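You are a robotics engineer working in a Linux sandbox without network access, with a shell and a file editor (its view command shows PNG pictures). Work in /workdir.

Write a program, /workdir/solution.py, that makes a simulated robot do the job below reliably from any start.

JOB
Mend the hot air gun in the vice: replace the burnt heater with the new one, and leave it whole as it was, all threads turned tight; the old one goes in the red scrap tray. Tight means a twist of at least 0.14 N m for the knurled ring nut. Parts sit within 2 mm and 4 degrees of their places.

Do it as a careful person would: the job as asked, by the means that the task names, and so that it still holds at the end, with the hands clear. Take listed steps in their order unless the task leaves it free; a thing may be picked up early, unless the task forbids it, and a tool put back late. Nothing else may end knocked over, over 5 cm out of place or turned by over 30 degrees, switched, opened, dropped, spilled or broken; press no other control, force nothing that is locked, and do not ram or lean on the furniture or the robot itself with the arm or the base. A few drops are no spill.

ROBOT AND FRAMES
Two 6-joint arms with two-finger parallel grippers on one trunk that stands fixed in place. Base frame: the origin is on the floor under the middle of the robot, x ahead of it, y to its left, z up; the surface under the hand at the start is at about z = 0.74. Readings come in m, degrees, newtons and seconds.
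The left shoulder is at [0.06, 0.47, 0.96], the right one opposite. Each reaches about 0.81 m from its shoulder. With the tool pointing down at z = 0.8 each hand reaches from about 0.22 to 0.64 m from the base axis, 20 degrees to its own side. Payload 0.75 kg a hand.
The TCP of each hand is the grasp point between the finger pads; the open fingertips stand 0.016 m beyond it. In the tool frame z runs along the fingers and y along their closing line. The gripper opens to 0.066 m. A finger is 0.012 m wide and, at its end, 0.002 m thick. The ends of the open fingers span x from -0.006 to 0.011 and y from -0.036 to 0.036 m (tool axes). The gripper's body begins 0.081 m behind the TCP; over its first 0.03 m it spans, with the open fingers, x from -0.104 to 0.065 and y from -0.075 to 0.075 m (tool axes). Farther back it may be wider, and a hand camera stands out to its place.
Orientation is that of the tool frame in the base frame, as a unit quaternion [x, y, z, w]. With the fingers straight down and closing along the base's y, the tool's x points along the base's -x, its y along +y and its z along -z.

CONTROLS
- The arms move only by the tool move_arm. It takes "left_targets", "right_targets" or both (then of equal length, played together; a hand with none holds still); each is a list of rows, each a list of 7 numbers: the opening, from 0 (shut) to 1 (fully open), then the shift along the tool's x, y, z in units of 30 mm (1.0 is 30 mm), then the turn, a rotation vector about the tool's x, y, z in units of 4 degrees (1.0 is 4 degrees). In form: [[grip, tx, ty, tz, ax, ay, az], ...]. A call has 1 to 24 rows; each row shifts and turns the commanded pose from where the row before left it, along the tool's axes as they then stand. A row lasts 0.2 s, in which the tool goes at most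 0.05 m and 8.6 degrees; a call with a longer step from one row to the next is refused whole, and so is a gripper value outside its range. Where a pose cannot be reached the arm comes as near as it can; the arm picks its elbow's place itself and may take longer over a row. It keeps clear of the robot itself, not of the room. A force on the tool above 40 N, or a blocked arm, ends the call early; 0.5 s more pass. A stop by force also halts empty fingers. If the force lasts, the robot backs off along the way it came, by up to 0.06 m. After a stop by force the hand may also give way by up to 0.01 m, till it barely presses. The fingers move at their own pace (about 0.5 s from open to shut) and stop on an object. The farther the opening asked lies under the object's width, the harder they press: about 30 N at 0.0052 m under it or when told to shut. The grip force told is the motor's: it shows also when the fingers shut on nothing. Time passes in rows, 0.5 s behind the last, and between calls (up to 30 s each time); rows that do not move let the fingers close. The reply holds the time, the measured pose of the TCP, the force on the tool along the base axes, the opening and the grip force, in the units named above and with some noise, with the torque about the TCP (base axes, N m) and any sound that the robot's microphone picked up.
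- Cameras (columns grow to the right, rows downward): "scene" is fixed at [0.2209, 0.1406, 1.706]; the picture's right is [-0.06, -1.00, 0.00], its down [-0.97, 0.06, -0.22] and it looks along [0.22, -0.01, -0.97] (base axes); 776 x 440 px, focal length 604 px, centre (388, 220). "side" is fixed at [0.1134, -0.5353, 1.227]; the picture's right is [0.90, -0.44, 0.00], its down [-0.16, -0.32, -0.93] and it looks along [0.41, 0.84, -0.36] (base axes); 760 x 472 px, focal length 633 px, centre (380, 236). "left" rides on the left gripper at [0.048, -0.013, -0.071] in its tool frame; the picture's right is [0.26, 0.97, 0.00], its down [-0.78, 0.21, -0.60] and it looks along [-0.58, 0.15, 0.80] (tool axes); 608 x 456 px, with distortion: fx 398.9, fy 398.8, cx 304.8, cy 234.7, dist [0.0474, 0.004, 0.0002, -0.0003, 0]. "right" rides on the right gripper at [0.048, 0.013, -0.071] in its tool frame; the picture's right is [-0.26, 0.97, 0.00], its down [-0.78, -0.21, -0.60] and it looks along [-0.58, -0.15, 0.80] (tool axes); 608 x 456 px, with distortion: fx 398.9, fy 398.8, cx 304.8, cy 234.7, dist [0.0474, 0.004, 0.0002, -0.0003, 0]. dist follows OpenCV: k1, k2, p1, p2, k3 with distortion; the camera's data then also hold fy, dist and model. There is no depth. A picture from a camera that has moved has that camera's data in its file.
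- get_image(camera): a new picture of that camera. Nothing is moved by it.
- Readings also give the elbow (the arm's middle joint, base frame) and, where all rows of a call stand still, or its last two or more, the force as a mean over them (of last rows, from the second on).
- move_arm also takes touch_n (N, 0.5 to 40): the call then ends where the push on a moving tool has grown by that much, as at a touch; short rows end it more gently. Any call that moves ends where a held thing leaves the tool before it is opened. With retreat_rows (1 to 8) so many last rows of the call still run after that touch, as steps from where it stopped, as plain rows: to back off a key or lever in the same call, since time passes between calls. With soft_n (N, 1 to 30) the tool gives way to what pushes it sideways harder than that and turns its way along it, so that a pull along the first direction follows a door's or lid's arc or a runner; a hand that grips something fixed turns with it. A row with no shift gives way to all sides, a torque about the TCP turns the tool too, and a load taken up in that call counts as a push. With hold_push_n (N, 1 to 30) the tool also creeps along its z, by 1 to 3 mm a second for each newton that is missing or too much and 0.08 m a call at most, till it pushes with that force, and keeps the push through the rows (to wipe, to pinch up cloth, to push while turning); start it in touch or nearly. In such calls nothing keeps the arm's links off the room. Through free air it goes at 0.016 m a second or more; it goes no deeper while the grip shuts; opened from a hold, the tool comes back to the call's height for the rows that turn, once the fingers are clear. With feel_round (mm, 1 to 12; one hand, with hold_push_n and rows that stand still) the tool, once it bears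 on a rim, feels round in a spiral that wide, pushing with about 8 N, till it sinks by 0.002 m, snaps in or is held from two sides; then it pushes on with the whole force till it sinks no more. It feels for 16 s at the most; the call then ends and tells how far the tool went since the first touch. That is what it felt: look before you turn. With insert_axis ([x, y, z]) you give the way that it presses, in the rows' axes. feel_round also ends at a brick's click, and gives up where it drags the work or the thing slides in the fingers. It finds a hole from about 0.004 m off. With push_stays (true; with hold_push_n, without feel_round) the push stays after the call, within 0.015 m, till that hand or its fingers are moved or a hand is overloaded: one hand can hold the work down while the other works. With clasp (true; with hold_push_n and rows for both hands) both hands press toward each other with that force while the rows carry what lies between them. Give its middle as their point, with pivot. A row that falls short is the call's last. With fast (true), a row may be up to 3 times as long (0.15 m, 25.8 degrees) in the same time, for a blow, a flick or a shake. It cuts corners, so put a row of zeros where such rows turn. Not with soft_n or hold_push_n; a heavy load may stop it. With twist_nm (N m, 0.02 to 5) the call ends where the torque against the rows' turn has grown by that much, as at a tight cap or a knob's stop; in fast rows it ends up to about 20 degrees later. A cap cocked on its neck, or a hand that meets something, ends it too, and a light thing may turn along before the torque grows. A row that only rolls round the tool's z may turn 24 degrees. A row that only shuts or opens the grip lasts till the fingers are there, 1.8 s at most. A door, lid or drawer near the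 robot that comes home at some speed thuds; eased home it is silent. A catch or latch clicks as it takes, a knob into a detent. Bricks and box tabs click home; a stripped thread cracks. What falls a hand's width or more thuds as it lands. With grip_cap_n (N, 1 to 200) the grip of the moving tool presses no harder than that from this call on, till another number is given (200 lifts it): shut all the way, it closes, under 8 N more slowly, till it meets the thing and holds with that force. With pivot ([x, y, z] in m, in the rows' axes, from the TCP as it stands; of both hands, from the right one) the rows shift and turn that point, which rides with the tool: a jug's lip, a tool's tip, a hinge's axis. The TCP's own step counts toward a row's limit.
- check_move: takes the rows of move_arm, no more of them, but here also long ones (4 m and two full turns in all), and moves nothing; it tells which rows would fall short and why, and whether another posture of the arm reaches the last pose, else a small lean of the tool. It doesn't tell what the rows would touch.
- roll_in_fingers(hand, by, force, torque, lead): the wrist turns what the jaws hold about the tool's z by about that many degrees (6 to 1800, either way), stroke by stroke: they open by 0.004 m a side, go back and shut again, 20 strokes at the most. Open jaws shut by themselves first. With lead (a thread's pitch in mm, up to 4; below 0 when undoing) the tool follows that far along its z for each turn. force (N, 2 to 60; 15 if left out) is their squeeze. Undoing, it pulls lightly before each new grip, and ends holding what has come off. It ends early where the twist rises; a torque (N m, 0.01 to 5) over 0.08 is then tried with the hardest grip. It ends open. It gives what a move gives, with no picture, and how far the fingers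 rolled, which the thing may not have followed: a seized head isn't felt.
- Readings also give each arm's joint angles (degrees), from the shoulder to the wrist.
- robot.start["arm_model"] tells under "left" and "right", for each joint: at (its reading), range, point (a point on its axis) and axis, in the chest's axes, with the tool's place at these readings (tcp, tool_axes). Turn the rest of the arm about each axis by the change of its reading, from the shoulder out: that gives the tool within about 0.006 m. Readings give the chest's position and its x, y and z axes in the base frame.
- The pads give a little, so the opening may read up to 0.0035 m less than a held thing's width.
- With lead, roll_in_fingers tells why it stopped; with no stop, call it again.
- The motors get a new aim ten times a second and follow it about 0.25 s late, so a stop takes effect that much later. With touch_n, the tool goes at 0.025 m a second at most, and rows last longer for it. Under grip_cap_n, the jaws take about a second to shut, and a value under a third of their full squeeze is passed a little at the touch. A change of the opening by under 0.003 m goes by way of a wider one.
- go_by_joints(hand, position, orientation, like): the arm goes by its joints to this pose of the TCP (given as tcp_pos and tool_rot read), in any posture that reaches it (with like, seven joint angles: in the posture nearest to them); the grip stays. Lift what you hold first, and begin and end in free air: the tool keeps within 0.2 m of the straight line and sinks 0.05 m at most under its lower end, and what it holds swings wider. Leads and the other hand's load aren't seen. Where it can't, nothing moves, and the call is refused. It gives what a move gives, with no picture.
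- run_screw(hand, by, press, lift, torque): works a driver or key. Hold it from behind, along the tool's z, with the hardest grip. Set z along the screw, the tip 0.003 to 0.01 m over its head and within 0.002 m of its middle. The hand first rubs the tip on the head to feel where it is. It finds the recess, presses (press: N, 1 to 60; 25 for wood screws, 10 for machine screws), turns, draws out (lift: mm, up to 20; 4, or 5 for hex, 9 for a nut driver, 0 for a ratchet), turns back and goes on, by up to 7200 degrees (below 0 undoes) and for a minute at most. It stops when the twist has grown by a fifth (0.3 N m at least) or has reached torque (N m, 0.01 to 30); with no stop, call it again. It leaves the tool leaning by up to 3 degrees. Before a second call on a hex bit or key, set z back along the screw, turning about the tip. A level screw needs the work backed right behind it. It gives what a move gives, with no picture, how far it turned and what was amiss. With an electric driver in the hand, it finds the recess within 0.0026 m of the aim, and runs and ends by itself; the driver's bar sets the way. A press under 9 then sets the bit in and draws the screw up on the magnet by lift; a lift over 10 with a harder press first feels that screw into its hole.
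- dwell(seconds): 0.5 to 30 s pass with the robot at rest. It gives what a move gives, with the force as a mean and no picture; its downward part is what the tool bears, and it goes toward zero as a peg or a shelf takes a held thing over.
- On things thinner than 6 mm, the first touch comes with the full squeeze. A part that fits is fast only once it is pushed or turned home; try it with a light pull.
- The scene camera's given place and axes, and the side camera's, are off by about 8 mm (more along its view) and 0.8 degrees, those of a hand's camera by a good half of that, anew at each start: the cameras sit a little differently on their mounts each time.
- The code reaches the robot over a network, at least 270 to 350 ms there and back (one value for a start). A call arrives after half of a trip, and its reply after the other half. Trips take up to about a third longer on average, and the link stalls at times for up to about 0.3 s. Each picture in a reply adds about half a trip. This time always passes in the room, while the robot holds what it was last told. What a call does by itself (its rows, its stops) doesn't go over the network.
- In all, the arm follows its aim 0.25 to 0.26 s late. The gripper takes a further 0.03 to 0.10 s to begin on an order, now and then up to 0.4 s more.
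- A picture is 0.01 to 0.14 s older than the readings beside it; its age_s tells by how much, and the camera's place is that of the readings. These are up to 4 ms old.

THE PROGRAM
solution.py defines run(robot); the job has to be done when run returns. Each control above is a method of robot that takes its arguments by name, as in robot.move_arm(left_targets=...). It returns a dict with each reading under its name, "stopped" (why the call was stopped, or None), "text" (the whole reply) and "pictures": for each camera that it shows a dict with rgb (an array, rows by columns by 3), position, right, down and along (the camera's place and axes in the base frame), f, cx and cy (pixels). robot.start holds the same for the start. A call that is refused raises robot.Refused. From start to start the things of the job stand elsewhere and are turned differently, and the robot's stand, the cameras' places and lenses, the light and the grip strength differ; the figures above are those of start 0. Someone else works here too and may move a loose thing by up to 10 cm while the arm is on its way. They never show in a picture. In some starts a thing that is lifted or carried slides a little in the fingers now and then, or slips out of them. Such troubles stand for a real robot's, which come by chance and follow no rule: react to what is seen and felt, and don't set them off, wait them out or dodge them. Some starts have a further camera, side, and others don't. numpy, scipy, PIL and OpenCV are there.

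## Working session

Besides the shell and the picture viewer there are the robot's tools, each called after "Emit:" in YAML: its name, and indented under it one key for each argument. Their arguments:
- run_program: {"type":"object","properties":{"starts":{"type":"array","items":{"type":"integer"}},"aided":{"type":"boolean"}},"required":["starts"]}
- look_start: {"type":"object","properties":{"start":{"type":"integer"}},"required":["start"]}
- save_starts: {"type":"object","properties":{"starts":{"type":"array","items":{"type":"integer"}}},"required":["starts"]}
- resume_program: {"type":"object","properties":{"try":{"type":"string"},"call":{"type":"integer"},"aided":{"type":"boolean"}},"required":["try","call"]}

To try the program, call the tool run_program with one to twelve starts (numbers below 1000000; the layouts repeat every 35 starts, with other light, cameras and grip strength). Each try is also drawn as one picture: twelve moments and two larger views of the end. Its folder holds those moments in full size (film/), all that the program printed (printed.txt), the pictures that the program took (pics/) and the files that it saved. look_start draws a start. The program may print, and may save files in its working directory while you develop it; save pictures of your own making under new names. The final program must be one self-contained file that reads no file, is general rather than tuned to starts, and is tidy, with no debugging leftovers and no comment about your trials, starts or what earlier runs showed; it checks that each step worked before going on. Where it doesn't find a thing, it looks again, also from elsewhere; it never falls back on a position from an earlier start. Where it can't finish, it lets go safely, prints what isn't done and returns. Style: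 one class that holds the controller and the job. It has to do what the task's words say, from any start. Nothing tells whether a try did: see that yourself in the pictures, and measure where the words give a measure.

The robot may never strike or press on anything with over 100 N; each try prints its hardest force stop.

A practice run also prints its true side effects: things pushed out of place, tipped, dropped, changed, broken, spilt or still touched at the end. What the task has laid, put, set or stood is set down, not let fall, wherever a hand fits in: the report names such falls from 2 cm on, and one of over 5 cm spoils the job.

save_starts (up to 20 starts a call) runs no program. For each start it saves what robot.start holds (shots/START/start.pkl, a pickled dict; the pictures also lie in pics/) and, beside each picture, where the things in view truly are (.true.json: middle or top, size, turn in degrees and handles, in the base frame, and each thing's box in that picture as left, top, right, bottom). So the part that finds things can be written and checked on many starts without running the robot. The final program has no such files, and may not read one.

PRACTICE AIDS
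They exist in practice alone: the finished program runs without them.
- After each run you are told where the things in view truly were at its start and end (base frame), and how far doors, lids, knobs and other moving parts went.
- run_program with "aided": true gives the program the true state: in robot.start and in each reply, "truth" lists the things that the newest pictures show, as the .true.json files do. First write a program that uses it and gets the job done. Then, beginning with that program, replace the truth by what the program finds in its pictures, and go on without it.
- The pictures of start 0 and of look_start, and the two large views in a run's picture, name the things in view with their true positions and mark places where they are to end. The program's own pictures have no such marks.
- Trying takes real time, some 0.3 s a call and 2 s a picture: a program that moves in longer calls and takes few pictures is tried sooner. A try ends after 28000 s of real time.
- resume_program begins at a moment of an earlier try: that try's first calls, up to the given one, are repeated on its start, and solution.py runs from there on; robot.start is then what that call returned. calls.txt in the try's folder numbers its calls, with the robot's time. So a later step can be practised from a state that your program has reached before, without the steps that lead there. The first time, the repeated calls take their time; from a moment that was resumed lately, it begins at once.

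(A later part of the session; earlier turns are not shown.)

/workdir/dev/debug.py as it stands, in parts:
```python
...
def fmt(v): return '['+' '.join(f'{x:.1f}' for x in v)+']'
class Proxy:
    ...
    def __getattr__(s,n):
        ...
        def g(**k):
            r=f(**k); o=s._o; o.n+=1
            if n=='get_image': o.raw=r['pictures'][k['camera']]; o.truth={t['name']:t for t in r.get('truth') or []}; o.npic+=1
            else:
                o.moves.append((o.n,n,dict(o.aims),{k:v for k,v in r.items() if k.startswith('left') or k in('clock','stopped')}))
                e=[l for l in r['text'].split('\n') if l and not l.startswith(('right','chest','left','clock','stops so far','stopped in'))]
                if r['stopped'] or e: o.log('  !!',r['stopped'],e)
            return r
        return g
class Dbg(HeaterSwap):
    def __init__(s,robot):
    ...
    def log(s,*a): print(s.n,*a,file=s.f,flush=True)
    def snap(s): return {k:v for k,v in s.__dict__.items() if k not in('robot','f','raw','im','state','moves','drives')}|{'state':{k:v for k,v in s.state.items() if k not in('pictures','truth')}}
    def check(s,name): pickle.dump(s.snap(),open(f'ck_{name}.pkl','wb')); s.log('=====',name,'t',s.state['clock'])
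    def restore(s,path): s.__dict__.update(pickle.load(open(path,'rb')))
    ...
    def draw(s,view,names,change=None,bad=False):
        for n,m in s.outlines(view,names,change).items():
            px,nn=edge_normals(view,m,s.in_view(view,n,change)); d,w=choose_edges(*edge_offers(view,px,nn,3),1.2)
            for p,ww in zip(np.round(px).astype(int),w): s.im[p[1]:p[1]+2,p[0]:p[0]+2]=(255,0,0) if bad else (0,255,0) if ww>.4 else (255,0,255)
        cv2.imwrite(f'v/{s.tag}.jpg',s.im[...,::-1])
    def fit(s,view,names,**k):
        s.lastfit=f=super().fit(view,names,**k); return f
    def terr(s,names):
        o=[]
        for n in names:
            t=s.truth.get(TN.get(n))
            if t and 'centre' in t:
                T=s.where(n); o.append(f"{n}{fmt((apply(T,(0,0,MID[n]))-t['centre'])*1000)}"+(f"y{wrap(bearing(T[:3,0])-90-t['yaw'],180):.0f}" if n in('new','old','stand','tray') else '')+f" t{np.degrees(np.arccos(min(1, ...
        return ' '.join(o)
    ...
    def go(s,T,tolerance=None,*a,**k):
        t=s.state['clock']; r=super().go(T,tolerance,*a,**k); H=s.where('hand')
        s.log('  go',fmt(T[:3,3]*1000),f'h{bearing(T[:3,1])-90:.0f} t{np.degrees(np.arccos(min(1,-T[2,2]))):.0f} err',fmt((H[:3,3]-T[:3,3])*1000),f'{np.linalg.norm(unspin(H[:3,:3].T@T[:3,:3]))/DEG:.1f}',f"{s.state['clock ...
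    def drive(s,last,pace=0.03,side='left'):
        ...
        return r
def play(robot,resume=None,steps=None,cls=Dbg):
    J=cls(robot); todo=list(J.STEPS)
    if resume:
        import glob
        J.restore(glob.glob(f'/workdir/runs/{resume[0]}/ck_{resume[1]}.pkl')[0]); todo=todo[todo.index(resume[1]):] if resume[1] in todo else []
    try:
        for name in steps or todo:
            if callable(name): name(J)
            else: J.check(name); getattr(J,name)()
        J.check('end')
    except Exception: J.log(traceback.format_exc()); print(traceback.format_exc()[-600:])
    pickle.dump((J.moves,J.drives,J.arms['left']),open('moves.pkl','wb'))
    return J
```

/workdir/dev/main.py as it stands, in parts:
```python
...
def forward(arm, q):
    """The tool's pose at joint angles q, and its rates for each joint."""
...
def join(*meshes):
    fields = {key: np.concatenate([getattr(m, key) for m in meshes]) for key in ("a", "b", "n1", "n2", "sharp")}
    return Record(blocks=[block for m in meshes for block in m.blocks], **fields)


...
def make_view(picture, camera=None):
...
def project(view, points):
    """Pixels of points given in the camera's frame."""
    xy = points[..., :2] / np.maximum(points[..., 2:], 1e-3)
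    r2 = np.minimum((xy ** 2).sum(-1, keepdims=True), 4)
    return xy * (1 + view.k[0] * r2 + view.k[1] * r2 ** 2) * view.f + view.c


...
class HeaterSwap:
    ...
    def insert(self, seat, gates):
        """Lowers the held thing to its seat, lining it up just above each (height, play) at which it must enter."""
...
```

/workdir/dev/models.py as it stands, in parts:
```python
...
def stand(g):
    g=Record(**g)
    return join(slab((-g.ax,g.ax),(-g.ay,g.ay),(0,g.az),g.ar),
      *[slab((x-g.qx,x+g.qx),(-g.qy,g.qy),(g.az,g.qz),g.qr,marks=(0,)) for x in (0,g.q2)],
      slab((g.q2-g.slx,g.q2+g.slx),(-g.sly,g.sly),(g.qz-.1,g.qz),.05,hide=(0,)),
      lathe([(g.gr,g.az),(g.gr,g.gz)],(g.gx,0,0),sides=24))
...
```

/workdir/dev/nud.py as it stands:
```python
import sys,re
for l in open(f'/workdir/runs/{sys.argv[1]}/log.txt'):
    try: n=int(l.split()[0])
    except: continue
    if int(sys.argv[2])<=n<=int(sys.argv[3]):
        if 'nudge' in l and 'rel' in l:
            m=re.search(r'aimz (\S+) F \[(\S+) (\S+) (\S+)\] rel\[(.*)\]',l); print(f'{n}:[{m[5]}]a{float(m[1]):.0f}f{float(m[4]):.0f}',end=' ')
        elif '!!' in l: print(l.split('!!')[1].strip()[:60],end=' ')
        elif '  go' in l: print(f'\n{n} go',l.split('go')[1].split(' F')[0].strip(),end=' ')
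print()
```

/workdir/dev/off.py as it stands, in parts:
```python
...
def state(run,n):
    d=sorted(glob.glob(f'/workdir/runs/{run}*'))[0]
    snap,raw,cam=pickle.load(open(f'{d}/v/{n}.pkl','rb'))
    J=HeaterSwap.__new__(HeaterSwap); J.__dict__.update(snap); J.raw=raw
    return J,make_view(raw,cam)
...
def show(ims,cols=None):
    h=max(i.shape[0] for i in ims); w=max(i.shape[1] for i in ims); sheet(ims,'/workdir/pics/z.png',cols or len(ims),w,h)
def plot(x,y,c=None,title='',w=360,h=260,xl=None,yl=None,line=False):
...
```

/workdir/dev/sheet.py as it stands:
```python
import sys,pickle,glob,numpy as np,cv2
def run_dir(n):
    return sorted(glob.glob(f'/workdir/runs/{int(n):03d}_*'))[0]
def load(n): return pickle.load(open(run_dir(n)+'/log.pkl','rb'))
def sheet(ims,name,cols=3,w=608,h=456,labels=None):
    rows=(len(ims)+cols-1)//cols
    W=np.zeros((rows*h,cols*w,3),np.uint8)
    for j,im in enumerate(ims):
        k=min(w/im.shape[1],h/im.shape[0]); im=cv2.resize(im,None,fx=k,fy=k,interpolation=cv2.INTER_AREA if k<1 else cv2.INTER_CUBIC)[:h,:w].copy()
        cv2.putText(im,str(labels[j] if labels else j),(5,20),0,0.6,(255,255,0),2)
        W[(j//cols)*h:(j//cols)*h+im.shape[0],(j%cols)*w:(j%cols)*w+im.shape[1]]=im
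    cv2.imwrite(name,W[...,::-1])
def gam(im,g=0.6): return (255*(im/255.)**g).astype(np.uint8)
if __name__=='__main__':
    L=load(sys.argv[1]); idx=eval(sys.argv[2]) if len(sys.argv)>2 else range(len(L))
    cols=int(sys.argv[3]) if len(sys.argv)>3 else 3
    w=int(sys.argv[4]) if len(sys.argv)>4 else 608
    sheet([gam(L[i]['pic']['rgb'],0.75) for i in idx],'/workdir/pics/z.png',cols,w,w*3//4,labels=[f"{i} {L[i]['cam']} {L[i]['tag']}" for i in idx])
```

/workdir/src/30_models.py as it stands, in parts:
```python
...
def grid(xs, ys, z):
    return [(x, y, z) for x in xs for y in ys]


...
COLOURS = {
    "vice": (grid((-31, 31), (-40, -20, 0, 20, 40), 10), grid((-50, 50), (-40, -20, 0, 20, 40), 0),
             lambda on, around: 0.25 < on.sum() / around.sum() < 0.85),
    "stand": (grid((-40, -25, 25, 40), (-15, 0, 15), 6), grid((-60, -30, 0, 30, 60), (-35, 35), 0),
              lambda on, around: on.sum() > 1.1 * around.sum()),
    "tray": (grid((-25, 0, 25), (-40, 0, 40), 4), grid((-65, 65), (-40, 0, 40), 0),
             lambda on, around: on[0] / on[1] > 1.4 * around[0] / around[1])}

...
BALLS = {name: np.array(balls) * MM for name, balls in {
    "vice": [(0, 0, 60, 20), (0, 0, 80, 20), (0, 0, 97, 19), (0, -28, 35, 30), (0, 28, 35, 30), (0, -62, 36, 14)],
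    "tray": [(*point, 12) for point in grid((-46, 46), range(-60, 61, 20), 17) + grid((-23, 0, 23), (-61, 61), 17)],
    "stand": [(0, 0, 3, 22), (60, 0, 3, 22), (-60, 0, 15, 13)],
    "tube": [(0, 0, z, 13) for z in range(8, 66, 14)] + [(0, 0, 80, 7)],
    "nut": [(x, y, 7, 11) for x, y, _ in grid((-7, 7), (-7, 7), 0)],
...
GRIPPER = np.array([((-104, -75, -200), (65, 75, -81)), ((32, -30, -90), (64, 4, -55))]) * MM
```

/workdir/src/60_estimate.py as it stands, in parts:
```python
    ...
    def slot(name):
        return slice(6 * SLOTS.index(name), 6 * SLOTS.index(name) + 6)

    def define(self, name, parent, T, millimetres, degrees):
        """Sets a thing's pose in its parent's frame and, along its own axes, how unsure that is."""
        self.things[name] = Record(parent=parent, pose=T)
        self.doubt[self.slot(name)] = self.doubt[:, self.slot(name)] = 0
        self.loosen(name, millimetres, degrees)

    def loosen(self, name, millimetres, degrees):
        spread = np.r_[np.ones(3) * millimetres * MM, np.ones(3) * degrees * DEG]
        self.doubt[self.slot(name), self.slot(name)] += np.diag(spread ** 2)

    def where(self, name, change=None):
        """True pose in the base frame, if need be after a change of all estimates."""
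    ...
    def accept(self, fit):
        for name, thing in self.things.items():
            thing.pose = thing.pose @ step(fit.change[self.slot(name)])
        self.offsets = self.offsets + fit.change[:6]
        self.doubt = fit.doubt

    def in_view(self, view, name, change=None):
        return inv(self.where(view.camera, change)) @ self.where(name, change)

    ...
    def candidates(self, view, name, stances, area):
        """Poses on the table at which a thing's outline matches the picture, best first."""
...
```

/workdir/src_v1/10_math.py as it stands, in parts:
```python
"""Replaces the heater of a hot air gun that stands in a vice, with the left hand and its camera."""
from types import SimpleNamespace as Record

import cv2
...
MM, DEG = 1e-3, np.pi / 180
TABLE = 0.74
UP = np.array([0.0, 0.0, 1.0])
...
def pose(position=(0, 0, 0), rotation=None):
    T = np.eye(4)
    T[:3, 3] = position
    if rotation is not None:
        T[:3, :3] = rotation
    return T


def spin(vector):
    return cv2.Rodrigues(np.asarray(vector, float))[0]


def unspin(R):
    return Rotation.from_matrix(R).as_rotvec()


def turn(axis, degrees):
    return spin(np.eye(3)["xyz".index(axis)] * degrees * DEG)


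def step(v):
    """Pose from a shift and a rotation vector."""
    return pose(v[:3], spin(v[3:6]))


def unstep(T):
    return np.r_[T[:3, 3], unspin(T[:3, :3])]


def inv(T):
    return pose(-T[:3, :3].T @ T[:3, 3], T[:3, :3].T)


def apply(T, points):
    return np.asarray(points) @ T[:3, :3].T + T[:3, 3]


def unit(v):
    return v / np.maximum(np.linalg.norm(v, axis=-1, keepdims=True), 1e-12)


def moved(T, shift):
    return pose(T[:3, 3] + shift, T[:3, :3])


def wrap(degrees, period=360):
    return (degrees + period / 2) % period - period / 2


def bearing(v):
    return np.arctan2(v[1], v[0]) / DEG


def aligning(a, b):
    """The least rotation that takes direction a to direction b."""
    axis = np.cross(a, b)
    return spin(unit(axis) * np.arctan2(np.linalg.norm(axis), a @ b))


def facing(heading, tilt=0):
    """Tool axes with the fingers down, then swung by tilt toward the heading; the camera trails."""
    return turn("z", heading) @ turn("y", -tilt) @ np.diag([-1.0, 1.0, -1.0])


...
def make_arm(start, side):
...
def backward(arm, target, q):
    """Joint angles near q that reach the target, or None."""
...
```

View /workdir/pics/z.png

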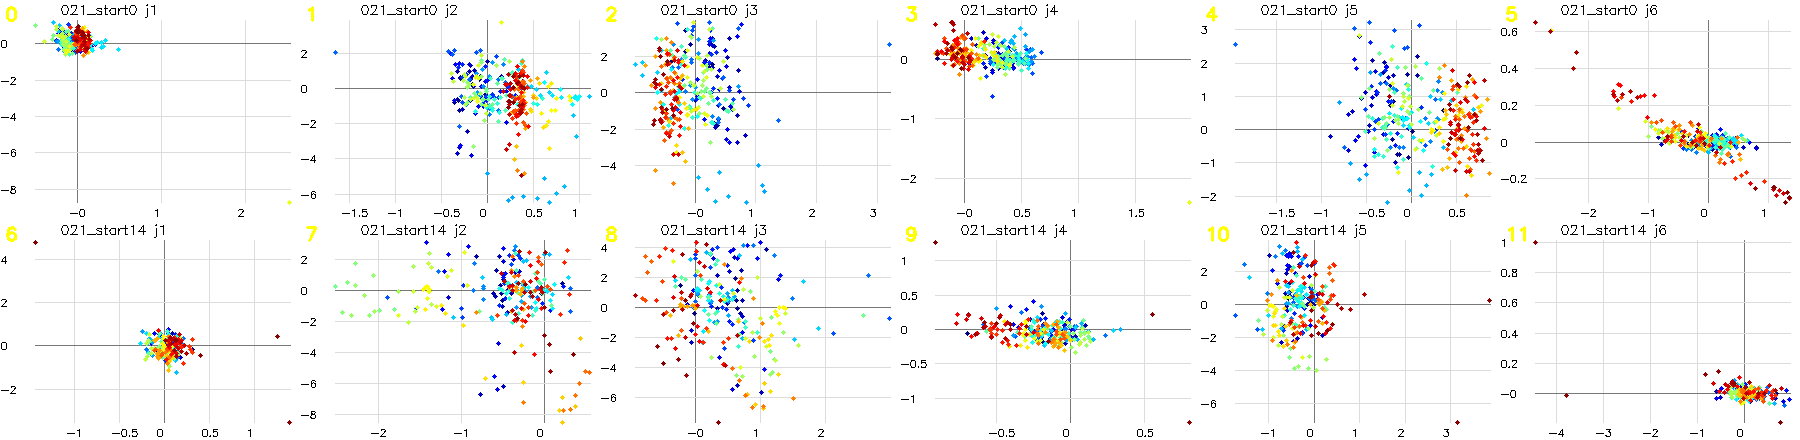

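```bash
cd /workdir; grep -h '!!' runs/021_*/log.txt | sed 's/^[0-9]* *//' | cut -c1-260 | sed -E 's/[0-9]+\.[0-9]+/N/g' | sort | uniq -c | sort -rn | head -20; grep -hE ' (stroke|cap |  undo)' runs/021_start8/log.txt | cut -c1-200; cat runs/021_start8/printed.txt | head; tail -3 runs/021_start8/calls.txt | cut -c1-300
```

```text
    122 !! None ['stops so far: 3, the hardest at 63 N']
      7 !! None ['heard: pop']
      4 !! None ['heard: snap']
      1 !! stopped in row 8 (left hand): the force on the tool passed its limit at 67 N (the readings are from after the stop); the commanded pose is now the measured one ['stops so far: 3, the hardest at 67 N', 'stopped in row 8 (left hand): the force on the tool pas
      1 !! stopped in row 8 (left hand): the force on the tool passed its limit at 46 N (the readings are from after the stop); the commanded pose is now the measured one ['stops so far: 1, the hardest at 46 N', 'stopped in row 8 (left hand): the force on the tool pas
      1 !! stopped in row 7 (left hand): the force on the tool passed its limit at 82 N (the readings are from after the stop); the commanded pose is now the measured one ['stops so far: 4, the hardest at 82 N', 'stopped in row 7 (left hand): the force on the tool pas
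      1 !! stopped in row 7 (left hand): the force on the tool passed its limit at 52 N (the readings are from after the stop); the commanded pose is now the measured one ['stops so far: 3, the hardest at 63 N', 'stopped in row 7 (left hand): the force on the tool pas
      1 !! stopped in row 6 (left hand): the held thing left the tool; the commanded pose is now the measured one ['stopped in row 6 (left hand): the held thing left the tool; the commanded pose is now the measured one']
      1 !! stopped in row 6 (left hand): the force on the tool passed its limit at 65 N (the readings are from after the stop); the commanded pose is now the measured one ['stops so far: 2, the hardest at 65 N', 'stopped in row 6 (left hand): the force on the tool pas
      1 !! stopped in row 6 (left hand): the force on the tool passed its limit at 63 N (the readings are from after the stop); the commanded pose is now the measured one ['stops so far: 2, the hardest at 63 N', 'stopped in row 6 (left hand): the force on the tool pas
      1 !! stopped in row 6 (left hand): the force on the tool passed its limit at 58 N (the readings are from after the stop); the commanded pose is now the measured one ['stops so far: 1, the hardest at 58 N', 'stopped in row 6 (left hand): the force on the tool pas
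      1 !! stopped in row 6 (left hand): the force on the tool passed its limit at 57 N (the readings are from after the stop); the commanded pose is now the measured one ['stops so far: 1, the hardest at 57 N', 'stopped in row 6 (left hand): the force on the tool pas
      1 !! stopped in row 10 (left hand): the arm was blocked (hand on something outside); the commanded pose is now the measured one ['stops so far: 2, the hardest at 46 N', 'stopped in row 10 (left hand): the arm was blocked (hand on something outside); the commande
      1 !! None ['stops so far: 4, the hardest at 82 N']
      1 !! None ['stops so far: 2, the hardest at 65 N']
      1 !! None ['stops so far: 2, the hardest at 63 N']
      1 !! None ['stops so far: 2, the hardest at 46 N']
      1 !! None ['stops so far: 1, the hardest at 58 N']
      1 !! None ['heard: pop', 'stops so far: 1, the hardest at 57 N']
215 stroke [(76, 0.02), (-4, 0.01), (-84, 0.03), (-163, 0.07)] 0.0343 7.5
224 stroke [(77, 0.03), (-3, 0.03), (-83, 0.06), (-163, 0.04)] 0.0354 8.4
233 stroke [(77, 0.01), (-3, 0.11), (-83, 0.05), (-163, 0.06)] 0.0343 5.7
242 stroke [(77, 0.01), (-3, 0.26), (-83, 0.1), (-160, 0.97)] 0.032 5.2
252 stroke [(77, 0.2), (-3, 0.19), (-83, 0.17), (-160, 0.84)] 0.0333 5.0
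266 cap 5 [(np.float64(25.4), 0.14), (np.float64(24.7), 0.11), (np.float64(23.7), 0.14), (np.float64(22.3), 0.12), (np.float64(21.6), 0.08), (np.float64(20.6), 0.07), (np.float64(19.5), 0.12), (np.flo
278   undo [(np.float64(-3.7), -0.15), (np.float64(-3.1), -0.22), (np.float64(-1.1), -0.01), (np.float64(-0.4), -0.04), (np.float64(0.7), -0.02), (np.float64(0.9), -0.21)]
292 cap 12 [(np.float64(25.6), 0.17), (np.float64(25.0), 0.18), (np.float64(23.6), 0.22), (np.float64(22.8), 0.14), (np.float64(21.9), 0.16), (np.float64(21.1), 0.19), (np.float64(19.8), 0.11), (np.fl
305   undo [(np.float64(-3.8), -0.16), (np.float64(-3.0), -0.25), (np.float64(-2.1), -0.22), (np.float64(-0.2), -0.08), (np.float64(0.3), -0.24), (np.float64(0.7), -0.3)]
321 cap 16 [(np.float64(25.9), 0.2), (np.float64(25.2), 0.21), (np.float64(24.1), 0.22), (np.float64(22.9), 0.21), (np.float64(21.7), 0.16), (np.float64(20.8), 0.24), (np.float64(19.9), 0.22), (np.flo
333   undo [(np.float64(-3.7), -0.26), (np.float64(-3.1), -0.3), (np.float64(-2.1), -0.25), (np.float64(-0.3), -0.04), (np.float64(0.3), -0.22), (np.float64(0.9), -0.24)]
347 cap 22 [(np.float64(26.1), 0.21), (np.float64(25.3), 0.28), (np.float64(23.7), 0.16), (np.float64(23.4), 0.29), (np.float64(22.3), 0.31), (np.float64(21.3), 0.27), (np.float64(20.4), 0.25), (np.fl
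359   undo [(np.float64(-3.9), -0.27), (np.float64(-3.4), -0.27), (np.float64(-2.1), -0.3), (np.float64(-0.5), -0.03), (np.float64(-0.1), -0.28), (np.float64(0.9), -0.29)]
373 cap 30 [(np.float64(25.7), 0.08), (np.float64(25.4), 0.26), (np.float64(23.5), 0.03), (np.float64(23.1), 0.22), (np.float64(22.4), 0.26), (np.float64(21.3), 0.24), (np.float64(20.7), 0.41), (np.fl
385   undo [(np.float64(-3.4), -0.15), (np.float64(-3.0), -0.29), (np.float64(-2.2), -0.3), (np.float64(-0.2), -0.04), (np.float64(0.3), -0.2), (np.float64(1.0), -0.27)]
383 687.7 s move_arm
384 689.1 s move_arm
385 690.5 s move_arm
```

```bash
cd /workdir; for s in 0 4 8 14 24; do grep -E '=====' runs/021_start$s/log.txt | awk '{printf "%s:%s(%d) ",$3,$1,$5}'; echo; done; python3 dev/nud.py 021_start14 100 400 | cut -c1-900
```

```text
survey:0(0) undo_nut:12(27) park_tube:48(105) scrap_old:64(138) take_new:82(175) seat_new:97(204) refit_tube:165(327) exp:238(466) caps:291(574) end:425(770) 
survey:0(0) undo_nut:12(28) park_tube:45(101) scrap_old:62(137) take_new:78(168) seat_new:99(216) refit_tube:125(264) exp:188(383) caps:241(492) end:373(690) 
survey:0(0) undo_nut:12(27) park_tube:48(104) scrap_old:64(138) take_new:81(171) seat_new:101(216) refit_tube:145(295) exp:199(392) caps:252(498) end:385(690) 
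survey:0(0) undo_nut:12(28) park_tube:50(116) scrap_old:73(170) take_new:94(214) seat_new:110(248) refit_tube:162(345) exp:350(698) 
survey:0(0) undo_nut:12(26) park_tube:46(97) scrap_old:65(138) take_new:83(174) seat_new:95(196) refit_tube:141(276) exp:217(413) caps:275(533) 

100 go [466.9 -34.0 850.2] h-51 t20 err [1.8 2.7 -4.7] 0.7 3s 
102 go [477.6 -47.5 803.2] h-51 t20 err [-1.8 0.2 -3.5] 0.6 4s 
107 go [477.3 -47.0 803.3] h-51 t20 err [0.1 -0.4 2.1] 0.4 12s 
109 go [477.6 -47.6 836.7] h-51 t19 err [0.8 -1.4 3.7] 0.3 3s 
111 go [465.0 -33.2 923.7] h-51 t20 err [-1.7 0.4 1.8] 0.5 3s 
112 go [505.2 107.3 923.7] h-52 t19 err [-1.2 1.3 0.9] 0.3 3s 
114 go [505.1 107.2 911.8] h-52 t19 err [-2.3 -1.6 -2.2] 0.5 3s 116:[-2.1 -1.0 111.7]a-0f1 118:[0.2 -0.0 110.4]a-2f2 120:[0.4 0.2 109.4]a-2f2 122:[-1.2 -0.1 108.7]a-1f1 124:[-0.5 0.0 108.4]a-1f-0 126:[-0.3 -0.1 108.1]a-1f0 128:[-0.7 -0.2 107.3]a-0f2 130:[-0.5 0.1 106.7]a1f2 132:[-0.4 -0.1 106.5]a1f0 134:[-0.2 -0.2 106.3]a1f-0 136:[-0.1 -0.2 105.6]a2f0 138:[0.1 -0.0 105.1]a2f0 140:[-0.1 0.1 104.9]a2f-0 142:[-0.3 0.2 105.0]a2f-1 144:[-0.1 0.2 105.0]a2f1 146:[-0.1 0.2 105.0]a2f-1 148:[0.0 0.3 104.8]a2f0 151:[0.8 -0.3 104.1]a0f3 153:[1.0 -0.3 103.3]a-2f2 155:[1.3 -0.6 101.3]a-3f3 157:[0.9 -0.3 98.5]a-3f3 None ['heard: snap'] 
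162 go [494.1 121.3 941.9] h-53 t19 err [-0.2 0.2 -0.1] 0.3 3s 
164 go [392.3 237.1 840.0] h-35 t5 err [-1.2 -0.4 -1.2] 0.1 3s 
166 go [395.9 234.4 790.2] h-35 t5 err [1.8 -2.6 1.2] 0.6 4s 
169 go [395.8 234.4 790.2] h-35 t5 err [-0.1 -0.9 -0.0] 0.2 6s 
171 go [395.8 232.4 821.0] h-35 t5 err [0.7 -1.6 -1.4] 0.3 3s 
173 go [395.4 231.1 981.2] h-35 t5 err [-0.3 -1.8 2.4] 0.3 4s 
174 go [505.8 107.0 981.2] h-39 t5 err [1.7 -1.7 -11.8] 1.2 4s 
176 go [505.7 107.0 969.2] h-39 t5 err [0.5 -0.5 -4.2] 0.4 3s 179:[-0.7 0.4 159.7]a12f2 181:[-0.3 0.5 151.5]a14f2 183:[-1.0 1.0 140.5]a18f-1 185:[-1.1 0.9 132.9]a18f-3 187:[-0.9 1.1 126.3]a18f1 189:[-1.2 1.1 119.7]a18f1 191:[-0.9 1.0 120.2]a17f-2 193:[-0.8 1.0 121.0]a16f-1 195:[-0.5 1.0 118.1]a17f1 197:[-0.5 0.7 118.3]a17f-1 199:[-0.4 0.7 118.5]a17f1 201:[-0.9 1.0 118.7]a16f-1 None ['heard: pop'] 203:[-2.4 1.0 119.5]a16f-3 205:[-2.0 0.8 121.3]a14f-4 207:[-1.3 0.1 124.0]a9f1 209:[-0.6 -0.1 121.2]a7f2 211:[-1.6 0.3 116.7]a10f3 213:[-1.7 0.5 116.7]a10f-2 215:[-1.4 0.2 117.5]a9f-3 217:[-1.1 0.0 117.9]a9f-0 219:[-1.2 0.2 118.1]a8f0 221:[-1.6 0.9 117.0]a10f1 223:[-1.6 0.8 117.1]a9f-2 225:[-1.6 0.5 117.8]a9f-2 227:[-0.5 -0.1 117.6]a9f2 229:[-1.8 1.2 112.8]a14f1 231:[-1.7 1.3 115.0]a12f-4 233:[-1.2 0.0 119.2]a7f-0 235:[-0.9 0.1 119.1]a7f1 237:[-1.1 -0.0 119.0]a7f0 239:[-1.1 -0.0 119.0]a7f-0 241:
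274 go [505.2 107.3 915.9] h-39 t6 err [-0.6 0.1 -2.9] 0.5 4s 276:[-0.7 0.2 119.3]a5f0 278:[-0.7 -0.1 120.4]a4f2 280:[-0.9 -0.0 120.0]a4f0 282:[-0.7 0.0 119.6]a4f0 284:[-0.7 0.0 119.5]a4f0 286:[-0.6 0.0 119.2]a4f-0 288:[-0.6 -0.1 119.1]a4f0 290:[-0.6 -0.1 119.1]a4f-0 292:[-0.5 -0.2 119.1]a4f-0 295:[-0.7 0.6 118.6]a2f-2 297:[0.1 -0.4 118.5]a-1f0 299:[-0.2 0.1 111.3]a3f2 301:[-0.4 0.3 111.1]a0f-1 303:[0.1 -0.4 110.8]a-3f4 305:[1.2 -1.4 110.7]a-6f12 307:[1.5 -1.4 110.7]a-8f13 309:[1.4 -1.4 110.8]a-8f12 311:[1.1 -1.3 110.8]a-8f11 313:[1.0 -1.2 110.8]a-8f10 315:[0.9 -1.0 110.8]a-8f9 317:[0.8 -0.9 110.9]a-8f9 
319 go [506.1 107.3 915.6] h-38 t6 err [-1.5 0.8 -7.5] 0.8 4s 321:[-0.2 0.7 119.6]a5f-3 323:[-0.1 0.1 120.1]a4f-2 325:[-0.0 -0.0 120.1]a4f1 327:[-0.2 0.1 119.6]a4f-1 329:[-0.0 0.6 119.6]a4f0 331:[-0.1 0.5 119.4]a4f0 333:[-0.0 0.4 119.3]a4f-0 335:[-0.4 0.0 119.5]a4f-2 337:[0.3 0.1 120.2]a3f-1 340:[0.0 0.9 116.5]a4f2 342:[0.5 0.2 116.0]a1f2 344:[0.4 0.2 113.2]a1f3 346:[0.1 0.4 109.0]a2f3 
352 go [466.1 139.9 898.6] h-39 t0 err [-0.8 0.5 -0.2] 0.5 2s 
354 go [504.8 108.4 876.6] h-39 t0 err [-0.5 0.6 -0.7] 0.4 4s 
356 go [504.7 108.3 868.2] h-39 t0 err [-1.9 0.3 -3.7] 0.6 3s 
360 go [504.5 108.5 869.1] h-239 t0 err [-0.0 -0.5 2.6] 0.3 3s 
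369 go [504.6 108.5 868.3] h-239 t0 err [-0.4 0.9 -2.2] 0.4 3s 
379 go [504.6 108.5 867.3] h-239 t0 err [-0.4 1.0 -1.4] 0.5 6s 
388 go [504.6 108.5 865.8] h-239 t0 err [-0.7 0.6 1.0] 0.4 3s stopped in row 8 (left hand): the force on the tool passed i stopped in row 10 (left hand): the arm was blocked (hand on  
397 go [504.5 108.4 865.1] h-239 t0 err [-1.1 28.0 -0.5] 161.6 4s None ['stops so far: 2, the hardest at 46 N'] 
```

```bash
cd /workdir; cat > /tmp/dr.py <<'E'
import sys; sys.path.insert(0,'/workdir/dev')
from off import *
np.set_printoptions(precision=2)
ims=[]
for run in ('021_start0','021_start14','021_start24','021_start4'):
    moves,drives,arm=pickle.load(open(f'/workdir/runs/{run}/moves.pkl','rb'))
    X=[];Y=[];C=[];Y3=[];X3=[]
    for n,q0,last,q,held,pace in drives:
        if run=='021_start14' and n in(111,112,114,171,173,174,176,274,319): print(n,'from',(q0/DEG).round(1)[1:5],'d',((last-q0)/DEG).round(1)[:5],'res',((q-last)/DEG)[:5],'dz',round((forward(arm,q)[0][2,3]-forward(arm,last)[0][2,3])*1000,1))
        X.append(np.clip((last-q0)[1]/DEG,-8,8)); Y.append((q-last)[1]/DEG); C.append(last[1]/DEG); X3.append(np.clip((last-q0)[2]/DEG,-8,8)); Y3.append((q-last)[2]/DEG)
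    ims+=[plot(X,Y,C,title=run+' j2 res vs move',w=400,h=240,yl=(-1,1.5)),plot(X3,Y3,C,title='j3',w=400,h=240,yl=(-1,1.5))]
show(ims,4)
E
python3 /tmp/dr.py
```

```text
111 from [65.7 25.4 -2.6 67.5] d [ -0.  -11.2   5.8  -0.    5.4] res [ 0.19 -0.1  -0.22 -0.29  0.62] dz 1.8
112 from [54.4 31.  -2.9 73.5] d [-13.8 -21.1  39.2   5.8 -17.4] res [-0.11 -0.29  0.31  0.27  0.2 ] dz 0.8
114 from [32.9 70.7  3.3 56.5] d [ 0.2  1.   0.4  0.4 -2. ] res [ 0.2   0.23 -0.06  0.23  0.27] dz -2.2
171 from [ 25.3 110.8  -1.5  37.3] d [ 0.  -3.9 -0.9 -0.1  4.7] res [ 0.02  0.32 -0.2   0.32 -0.26] dz -1.4
173 from [ 21.7 109.9  -1.2  42. ] d [  0.  -13.7 -14.1  -0.3  27.9] res [ 0.16 -0.09 -0.33  0.16  0.2 ] dz 2.4
174 from [ 7.9 95.4 -1.3 70.1] d [  3.8  40.  -65.1  -0.6  24.8] res [ 0.05  2.52 -2.57 -0.08  1.22] dz -11.9
176 from [50.  28.4 -2.  95.8] d [ 0.1 -3.5  6.5 -0.  -4.3] res [ 0.05  0.78 -0.68 -0.12  0.34] dz -4.2
274 from [44.3 52.2 -2.3 75.1] d [ 0.1  0.2 -3.1 -0.1  3.6] res [-0.03  0.4  -0.21  0.16  0.27] dz -3.0
319 from [44.2 52.5 -2.3 75. ] d [ 0.   0.6 -3.8 -0.2  4. ] res [-0.04  0.38  0.67  0.22 -0.33] dz -7.6
```

View /workdir/pics/z.png

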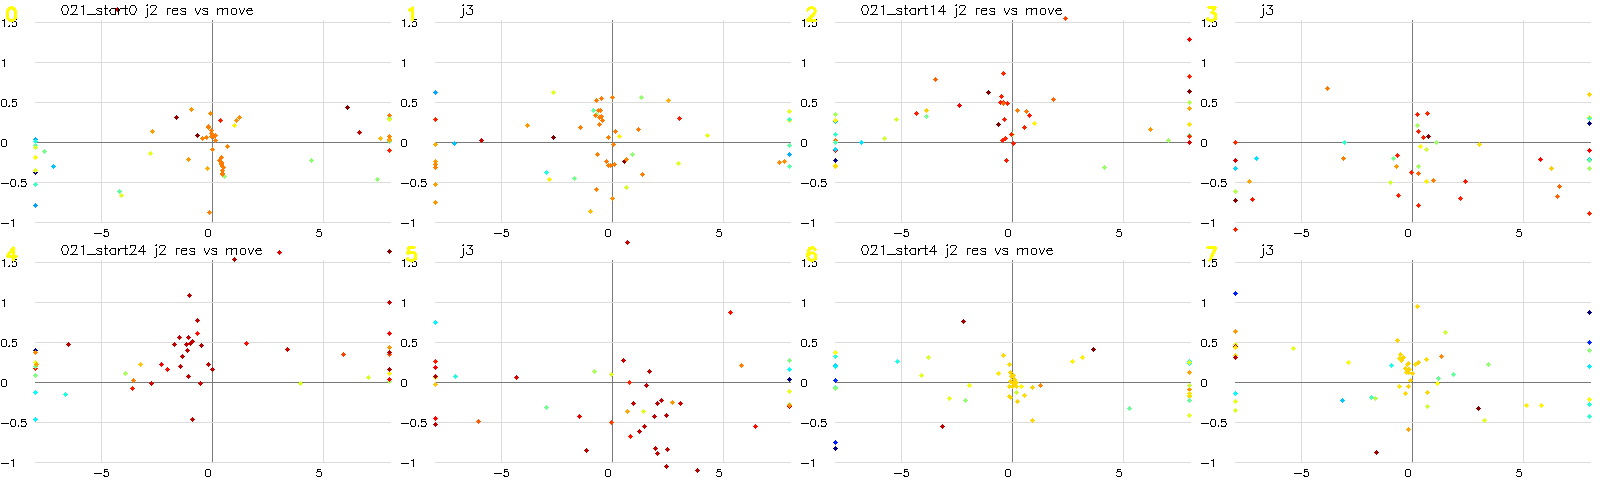

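```bash
cd /workdir; rm -rf src_v2; cp -r src src_v2
cat > src/50_class.py <<'E'
# ---------------------------------------------------------------- the job

SLOTS = ["joints", "hand", "left", "scene", "vice", "tray", "stand", "tube", "nut", "old", "new", "finger a", "finger b"]
TITLES = {"vice": "vice", "tray": "scrap tray", "stand": "heater stand", "tube": "heater tube",
          "old": "burnt heater", "new": "new heater"}

WORK_AREA = ((0.22, 0.64), (-0.22, 0.52))
MOUNT = np.array([0.0481, -0.0128, -0.0709])
PAD = np.array([0.002, 0, 0.002])
FRICTION = np.radians([[0.17, 3.9, 0.45, 0.25, 0.45, 0.2], [0.17, 0.5, 0.55, 0.25, 0.25, 0.2]])
CREEP = 0.8 * MM
CLEAR = 0.36

# Heights over the table, and sizes, in metres.
HEATER_SEAT, TUBE_SEAT, NUT_SEAT, NUT_FREE, STAND_SEAT = 0.099, 0.108, 0.1025, 0.1072, 0.0086
NUT_HEIGHT, PITCH = 0.0143, 0.0015
GRIP_HEIGHT = {"tube": 0.048, "old": 0.052, "new": 0.052}
WIDTH = {"tube": 0.021, "old": 0.0163, "new": 0.0163}
TIGHT = 0.38


class HeaterSwap:
    """Controller and job. All poses live in one tree with a common covariance that pictures correct."""

    def __init__(self, robot):
        self.robot = robot
        self.state = robot.start
        self.arms = {side: make_arm(robot.start, side) for side in ("left", "right")}
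        self.aims = {side: arm.tool for side, arm in self.arms.items()}
        self.opening, self.trim = 1.0, np.zeros(3)
        self.q = self.last_seen_from = self.joints()
        self.held, self.nut = None, "stuck"
        self.surveyed = self.scrapped = self.snapped = False

        tool, eye = self.arms["left"].tool, make_view(robot.start["pictures"]["left"]).told
        self.mount = pose(MOUNT, tool[:3, :3].T @ eye[:3, :3])
        self.bias = eye[:3, 3] - apply(tool, MOUNT)
        self.things, self.offsets = {}, np.zeros(6)
        self.doubt = np.zeros((6 * len(SLOTS),) * 2)
        self.define("hand", "joints", np.eye(4), 1.5, 0.2)
        self.define("left", "hand", self.mount, (4, 4, 7), 0.5)
        self.define("scene", None, make_view(robot.start["pictures"]["scene"]).told, (6, 6, 12), 0.7)
        # Each joint may be off by degrees, but together they leave the TCP within millimetres over the table.
        rates = forward(self.arms["left"], self.solve(pose((0.45, 0.15, 0.85), facing(-40))))[1][:3] / (7 * MM)
        self.doubt[:6, :6] = np.linalg.inv(np.diag(np.radians([2, 2, 2, 4, 4, 4]) ** -2) + rates.T @ rates)
E
python3 - <<'E'
p='/workdir/src/60_estimate.py'; s=open(p).read()
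s=s.replace('''    def loosen(self, name, millimetres, degrees):
        spread = np.r_[np.ones(3) * millimetres * MM, np.ones(3) * degrees * DEG]
        self.doubt[self.slot(name), self.slot(name)] += np.diag(spread ** 2)
''','''    def loosen(self, name, millimetres, degrees, frame=np.eye(4)):
        """Adds doubt about a thing's pose, along and about the axes of a frame on it."""
        R = frame[:3, :3]
        spread = np.block([[R, np.cross(frame[:3, 3], R.T).T], [0 * R, R]])
        spread *= np.r_[np.ones(3) * millimetres * MM, np.ones(3) * degrees * DEG]
        self.doubt[self.slot(name), self.slot(name)] += spread @ spread.T

    def family(self, name):
        """The thing and all that sits on it."""
        return [name] + [member for child, thing in self.things.items() if thing.parent == name and child in BALLS
                         for member in self.family(child)]

    def root(self, name):
        parent = self.things[name].parent
        return name if parent is None else self.root(parent)

    def on_gun(self, name):
        return name in self.things and self.things[name].parent == "vice"
''')
open(p,'w').write(s)
E
cat > src/61_see.py <<'E'
    def picture(self, camera="left"):
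        reply = self.robot.get_image(camera=camera)
        self.listen(reply)
        view = make_view(reply["pictures"][camera], camera)
        if camera == "left":
            self.q = self.joints(T=moved(view.told, -self.bias) @ inv(self.mount))
            way = np.linalg.norm((self.q - self.last_seen_from) * [1, 1, 1, 1, 1, 0.1])
            self.doubt[:6, :6] += np.diag(min(0.025 + 0.3 * way, 0.5) * np.radians([1, 1, 1, 3, 3, 3])) ** 2
            self.last_seen_from = self.q
            for name, side in (("finger a", -1), ("finger b", 1)):
                self.define(name, "hand", pose([0, side * self.gap() / 2, 0]), 0.15, 0.05)
        return view

    def see(self, view, *names):
        """Corrects the poses if the picture shows the named things about where they are expected."""
        fit = self.fit(view, names)
        if fit.score >= CLEAR:
            self.accept(fit)
        return fit.score >= CLEAR

    def follow(self, view, name):
        """Like see, for a thing with all on it that may have slid in the fingers or been pushed along the table."""
        names, doubt = self.family(name), self.doubt.copy()
        best = self.fit(view, names)
        if name == self.held:
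            self.loosen(name, (3, 0.2, 4), (0.5, 5, 4), inv(self.things[name].pose) @ pose(PAD))
        elif name != "vice":
            self.loosen(name, (10, 10, 0), (0, 0, 8))
        if name != "vice":
            best = max(best, self.fit(view, names), key=lambda fit: fit.score + 0.04 * (fit is best))
        self.doubt = doubt
        if best.score >= CLEAR:
            self.accept(best)
        return best.score >= CLEAR

    def colour(self, view, name, points, change=None):
        """Median colour at points (mm) of a thing."""
        pixels = project(view, apply(self.in_view(view, name, change), np.array(points) * MM))
        x, y = np.clip(np.round(pixels), 0, view.size - 1).astype(int).T
        return np.median(view.rgb[y, x], 0) + 1

    def search(self, view, name, area=WORK_AREA):
        """Looks all over the table for a thing that stands on it, and sets its pose if it shows."""
        former, doubt, best = self.things.get(name), self.doubt.copy(), None
        inside, around, suits = COLOURS[name]
        stances = [pose(rotation=turn("z", yaw)) for yaw in range(0, 1 if name == "tube" else 360, 10)]
        for T in self.candidates(view, name, stances, area):
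            self.define(name, None, T, (30, 30, 0.3), (0.1, 0.1, 6))
            fit = self.fit(view, self.family(name), farthest=4)
            if fit.score > (best.score if best else 0.5) and suits(*(self.colour(view, name, points, fit.change)
                                                                     for points in (inside, around))):
                best, best.thing = fit, self.things[name]
        self.doubt = doubt
        self.things.pop(name, None)
        if best or former:
            self.things[name] = best.thing if best else former
        if best:
            self.accept(best)
        return best is not None
E
cat > src/70_move.py <<'E'
    # ------------------------------------------------------------ moving

    def reading(self, side="left"):
        return pose(self.state[f"{side}_tcp_pos"], Rotation.from_quat(self.state[f"{side}_tool_rot"]).as_matrix())

    def joints(self, side="left", T=None):
        arm = self.arms[side]
        coarse = np.radians(self.state[f"{side}_joint angles"])[arm.used]
        fine = backward(arm, self.reading(side) if T is None else T, coarse)
        return coarse if fine is None else fine

    def gap(self):
        return self.state["left_finger_gap"]

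    def listen(self, reply):
        """The heater snaps as it goes home and pops as it comes loose."""
        for line in reply["text"].splitlines():
            for sound in re.findall("snap|pop", line) if line.startswith("heard") else ():
                self.snapped = sound == "snap" and self.scrapped

    def solve(self, target, side="left"):
        """Joint angles for a pose with the elbow up and the wrist bent down, or None."""
        arm = self.arms[side]
        outward = bearing(target[:3, 3] - arm.points[0])
        q = backward(arm, target, np.radians([-outward, 25, 80, 0, 70, bearing(target[:3, 1]) - 90 - outward]))
        return None if q is None else np.r_[q[:5], wrap(q[5], 2 * np.pi)]

    def posture(self, T, bend=5):
        """Joint readings at which the hand truly is at T, with elbow and wrist bent at least so much, or None."""
        q, limits = self.solve(T @ inv(self.things["hand"].pose)), self.arms["left"].limits
        if q is None:
            return None
        q = q - self.offsets
        inside = (q > limits[:, 0] + bend / 8 * DEG) & (q < limits[:, 1] - bend / 8 * DEG)
        return q if inside.all() and min(q[2], q[4]) > bend * DEG else None

    def need_posture(self, T):
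        q = self.posture(T)
        if q is None:
            raise RuntimeError("a pose is out of reach")
        return q

    def lead(self, q, way):
        """How far the aim must run ahead of each joint to drag it that way (-1 to 1) against friction."""
        arm = self.arms["left"]
        back, ahead = FRICTION.copy()
        back[1] *= np.linalg.norm((forward(arm, q)[0][:3, 3] - arm.points[0])[:2])
        return way * np.where(way < 0, back, ahead)

    def play(self, path, side="left", **options):
        """Sends aims, one or more rows each. Returns False at a stop on twist; any other stop is an error."""
        rows, opening = [], self.opening if side == "left" else 1.0
        for T in path:
            change = unstep(inv(self.aims[side]) @ T)
            most = 23 if abs(change[:5]).max() < 1e-7 else 8
            n = int(max(np.linalg.norm(change[:3]) / 0.045, np.linalg.norm(change[3:]) / DEG / most)) + 1
            rows += [[opening, *(spin(-change[3:] * i / n) @ change[:3] / n / 0.03), *(change[3:] / n / DEG / 4)]
                     for i in range(n)]
            self.aims[side] = T
        for i in range(0, len(rows), 24):
            self.state = self.robot.move_arm(**{f"{side}_targets": np.round(rows[i:i + 24], 7).tolist()}, **options)
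            self.q = self.joints()
            self.listen(self.state)
            if self.state["stopped"]:
                self.aims[side] = self.reading(side)
                if "twist_nm" in options and not re.search("force|blocked|left the tool", self.state["stopped"]):
                    return False
                raise RuntimeError(self.state["stopped"])
        return True

    def drive(self, last, pace=0.03, side="left"):
        """Moves along a straight line to these joint readings, by pace metres a row and slower at the end."""
        arm, first = self.arms[side], self.q if side == "left" else self.joints(side)
        start, target = forward(arm, first)[0][:3, 3], forward(arm, last)[0]
        shift, line = target[:3, 3] - start, []
        for share in np.linspace(0, 1, 21):
            q = first + share * (last - first)
            straight = backward(arm, pose(start + share * shift, forward(arm, q)[0][:3, :3]), q)
            line.append(q if straight is None else straight)
        changes = np.diff(line, axis=0)
        lengths = np.maximum(np.linalg.norm(shift) / 20 / pace, abs(changes).max(1) / (7 * DEG)) + 1e-6
        left = np.cumsum(np.r_[0, 0.3, 0.6, np.ones(int(lengths.sum()))])
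        marks = np.interp(lengths.sum() - left[left < lengths.sum()][::-1], np.r_[0, np.cumsum(lengths)], np.arange(21))
        path = []
        for mark in marks:
            i = min(int(mark), 19)
            q = line[i] + (mark - i) * changes[i]
            lead = self.lead(q, np.clip(20 * changes[i] / (0.15 * DEG), -1, 1)) if side == "left" else 0
            if not path:
                path.append(forward(arm, first + 0.8 * lead)[0])
            path.append(forward(arm, q + lead)[0])
        self.trim = np.zeros(3)
        self.play(path + path[-1:] * 2 + [target], side)

    def load(self):
        """How far the aim lies below the hand."""
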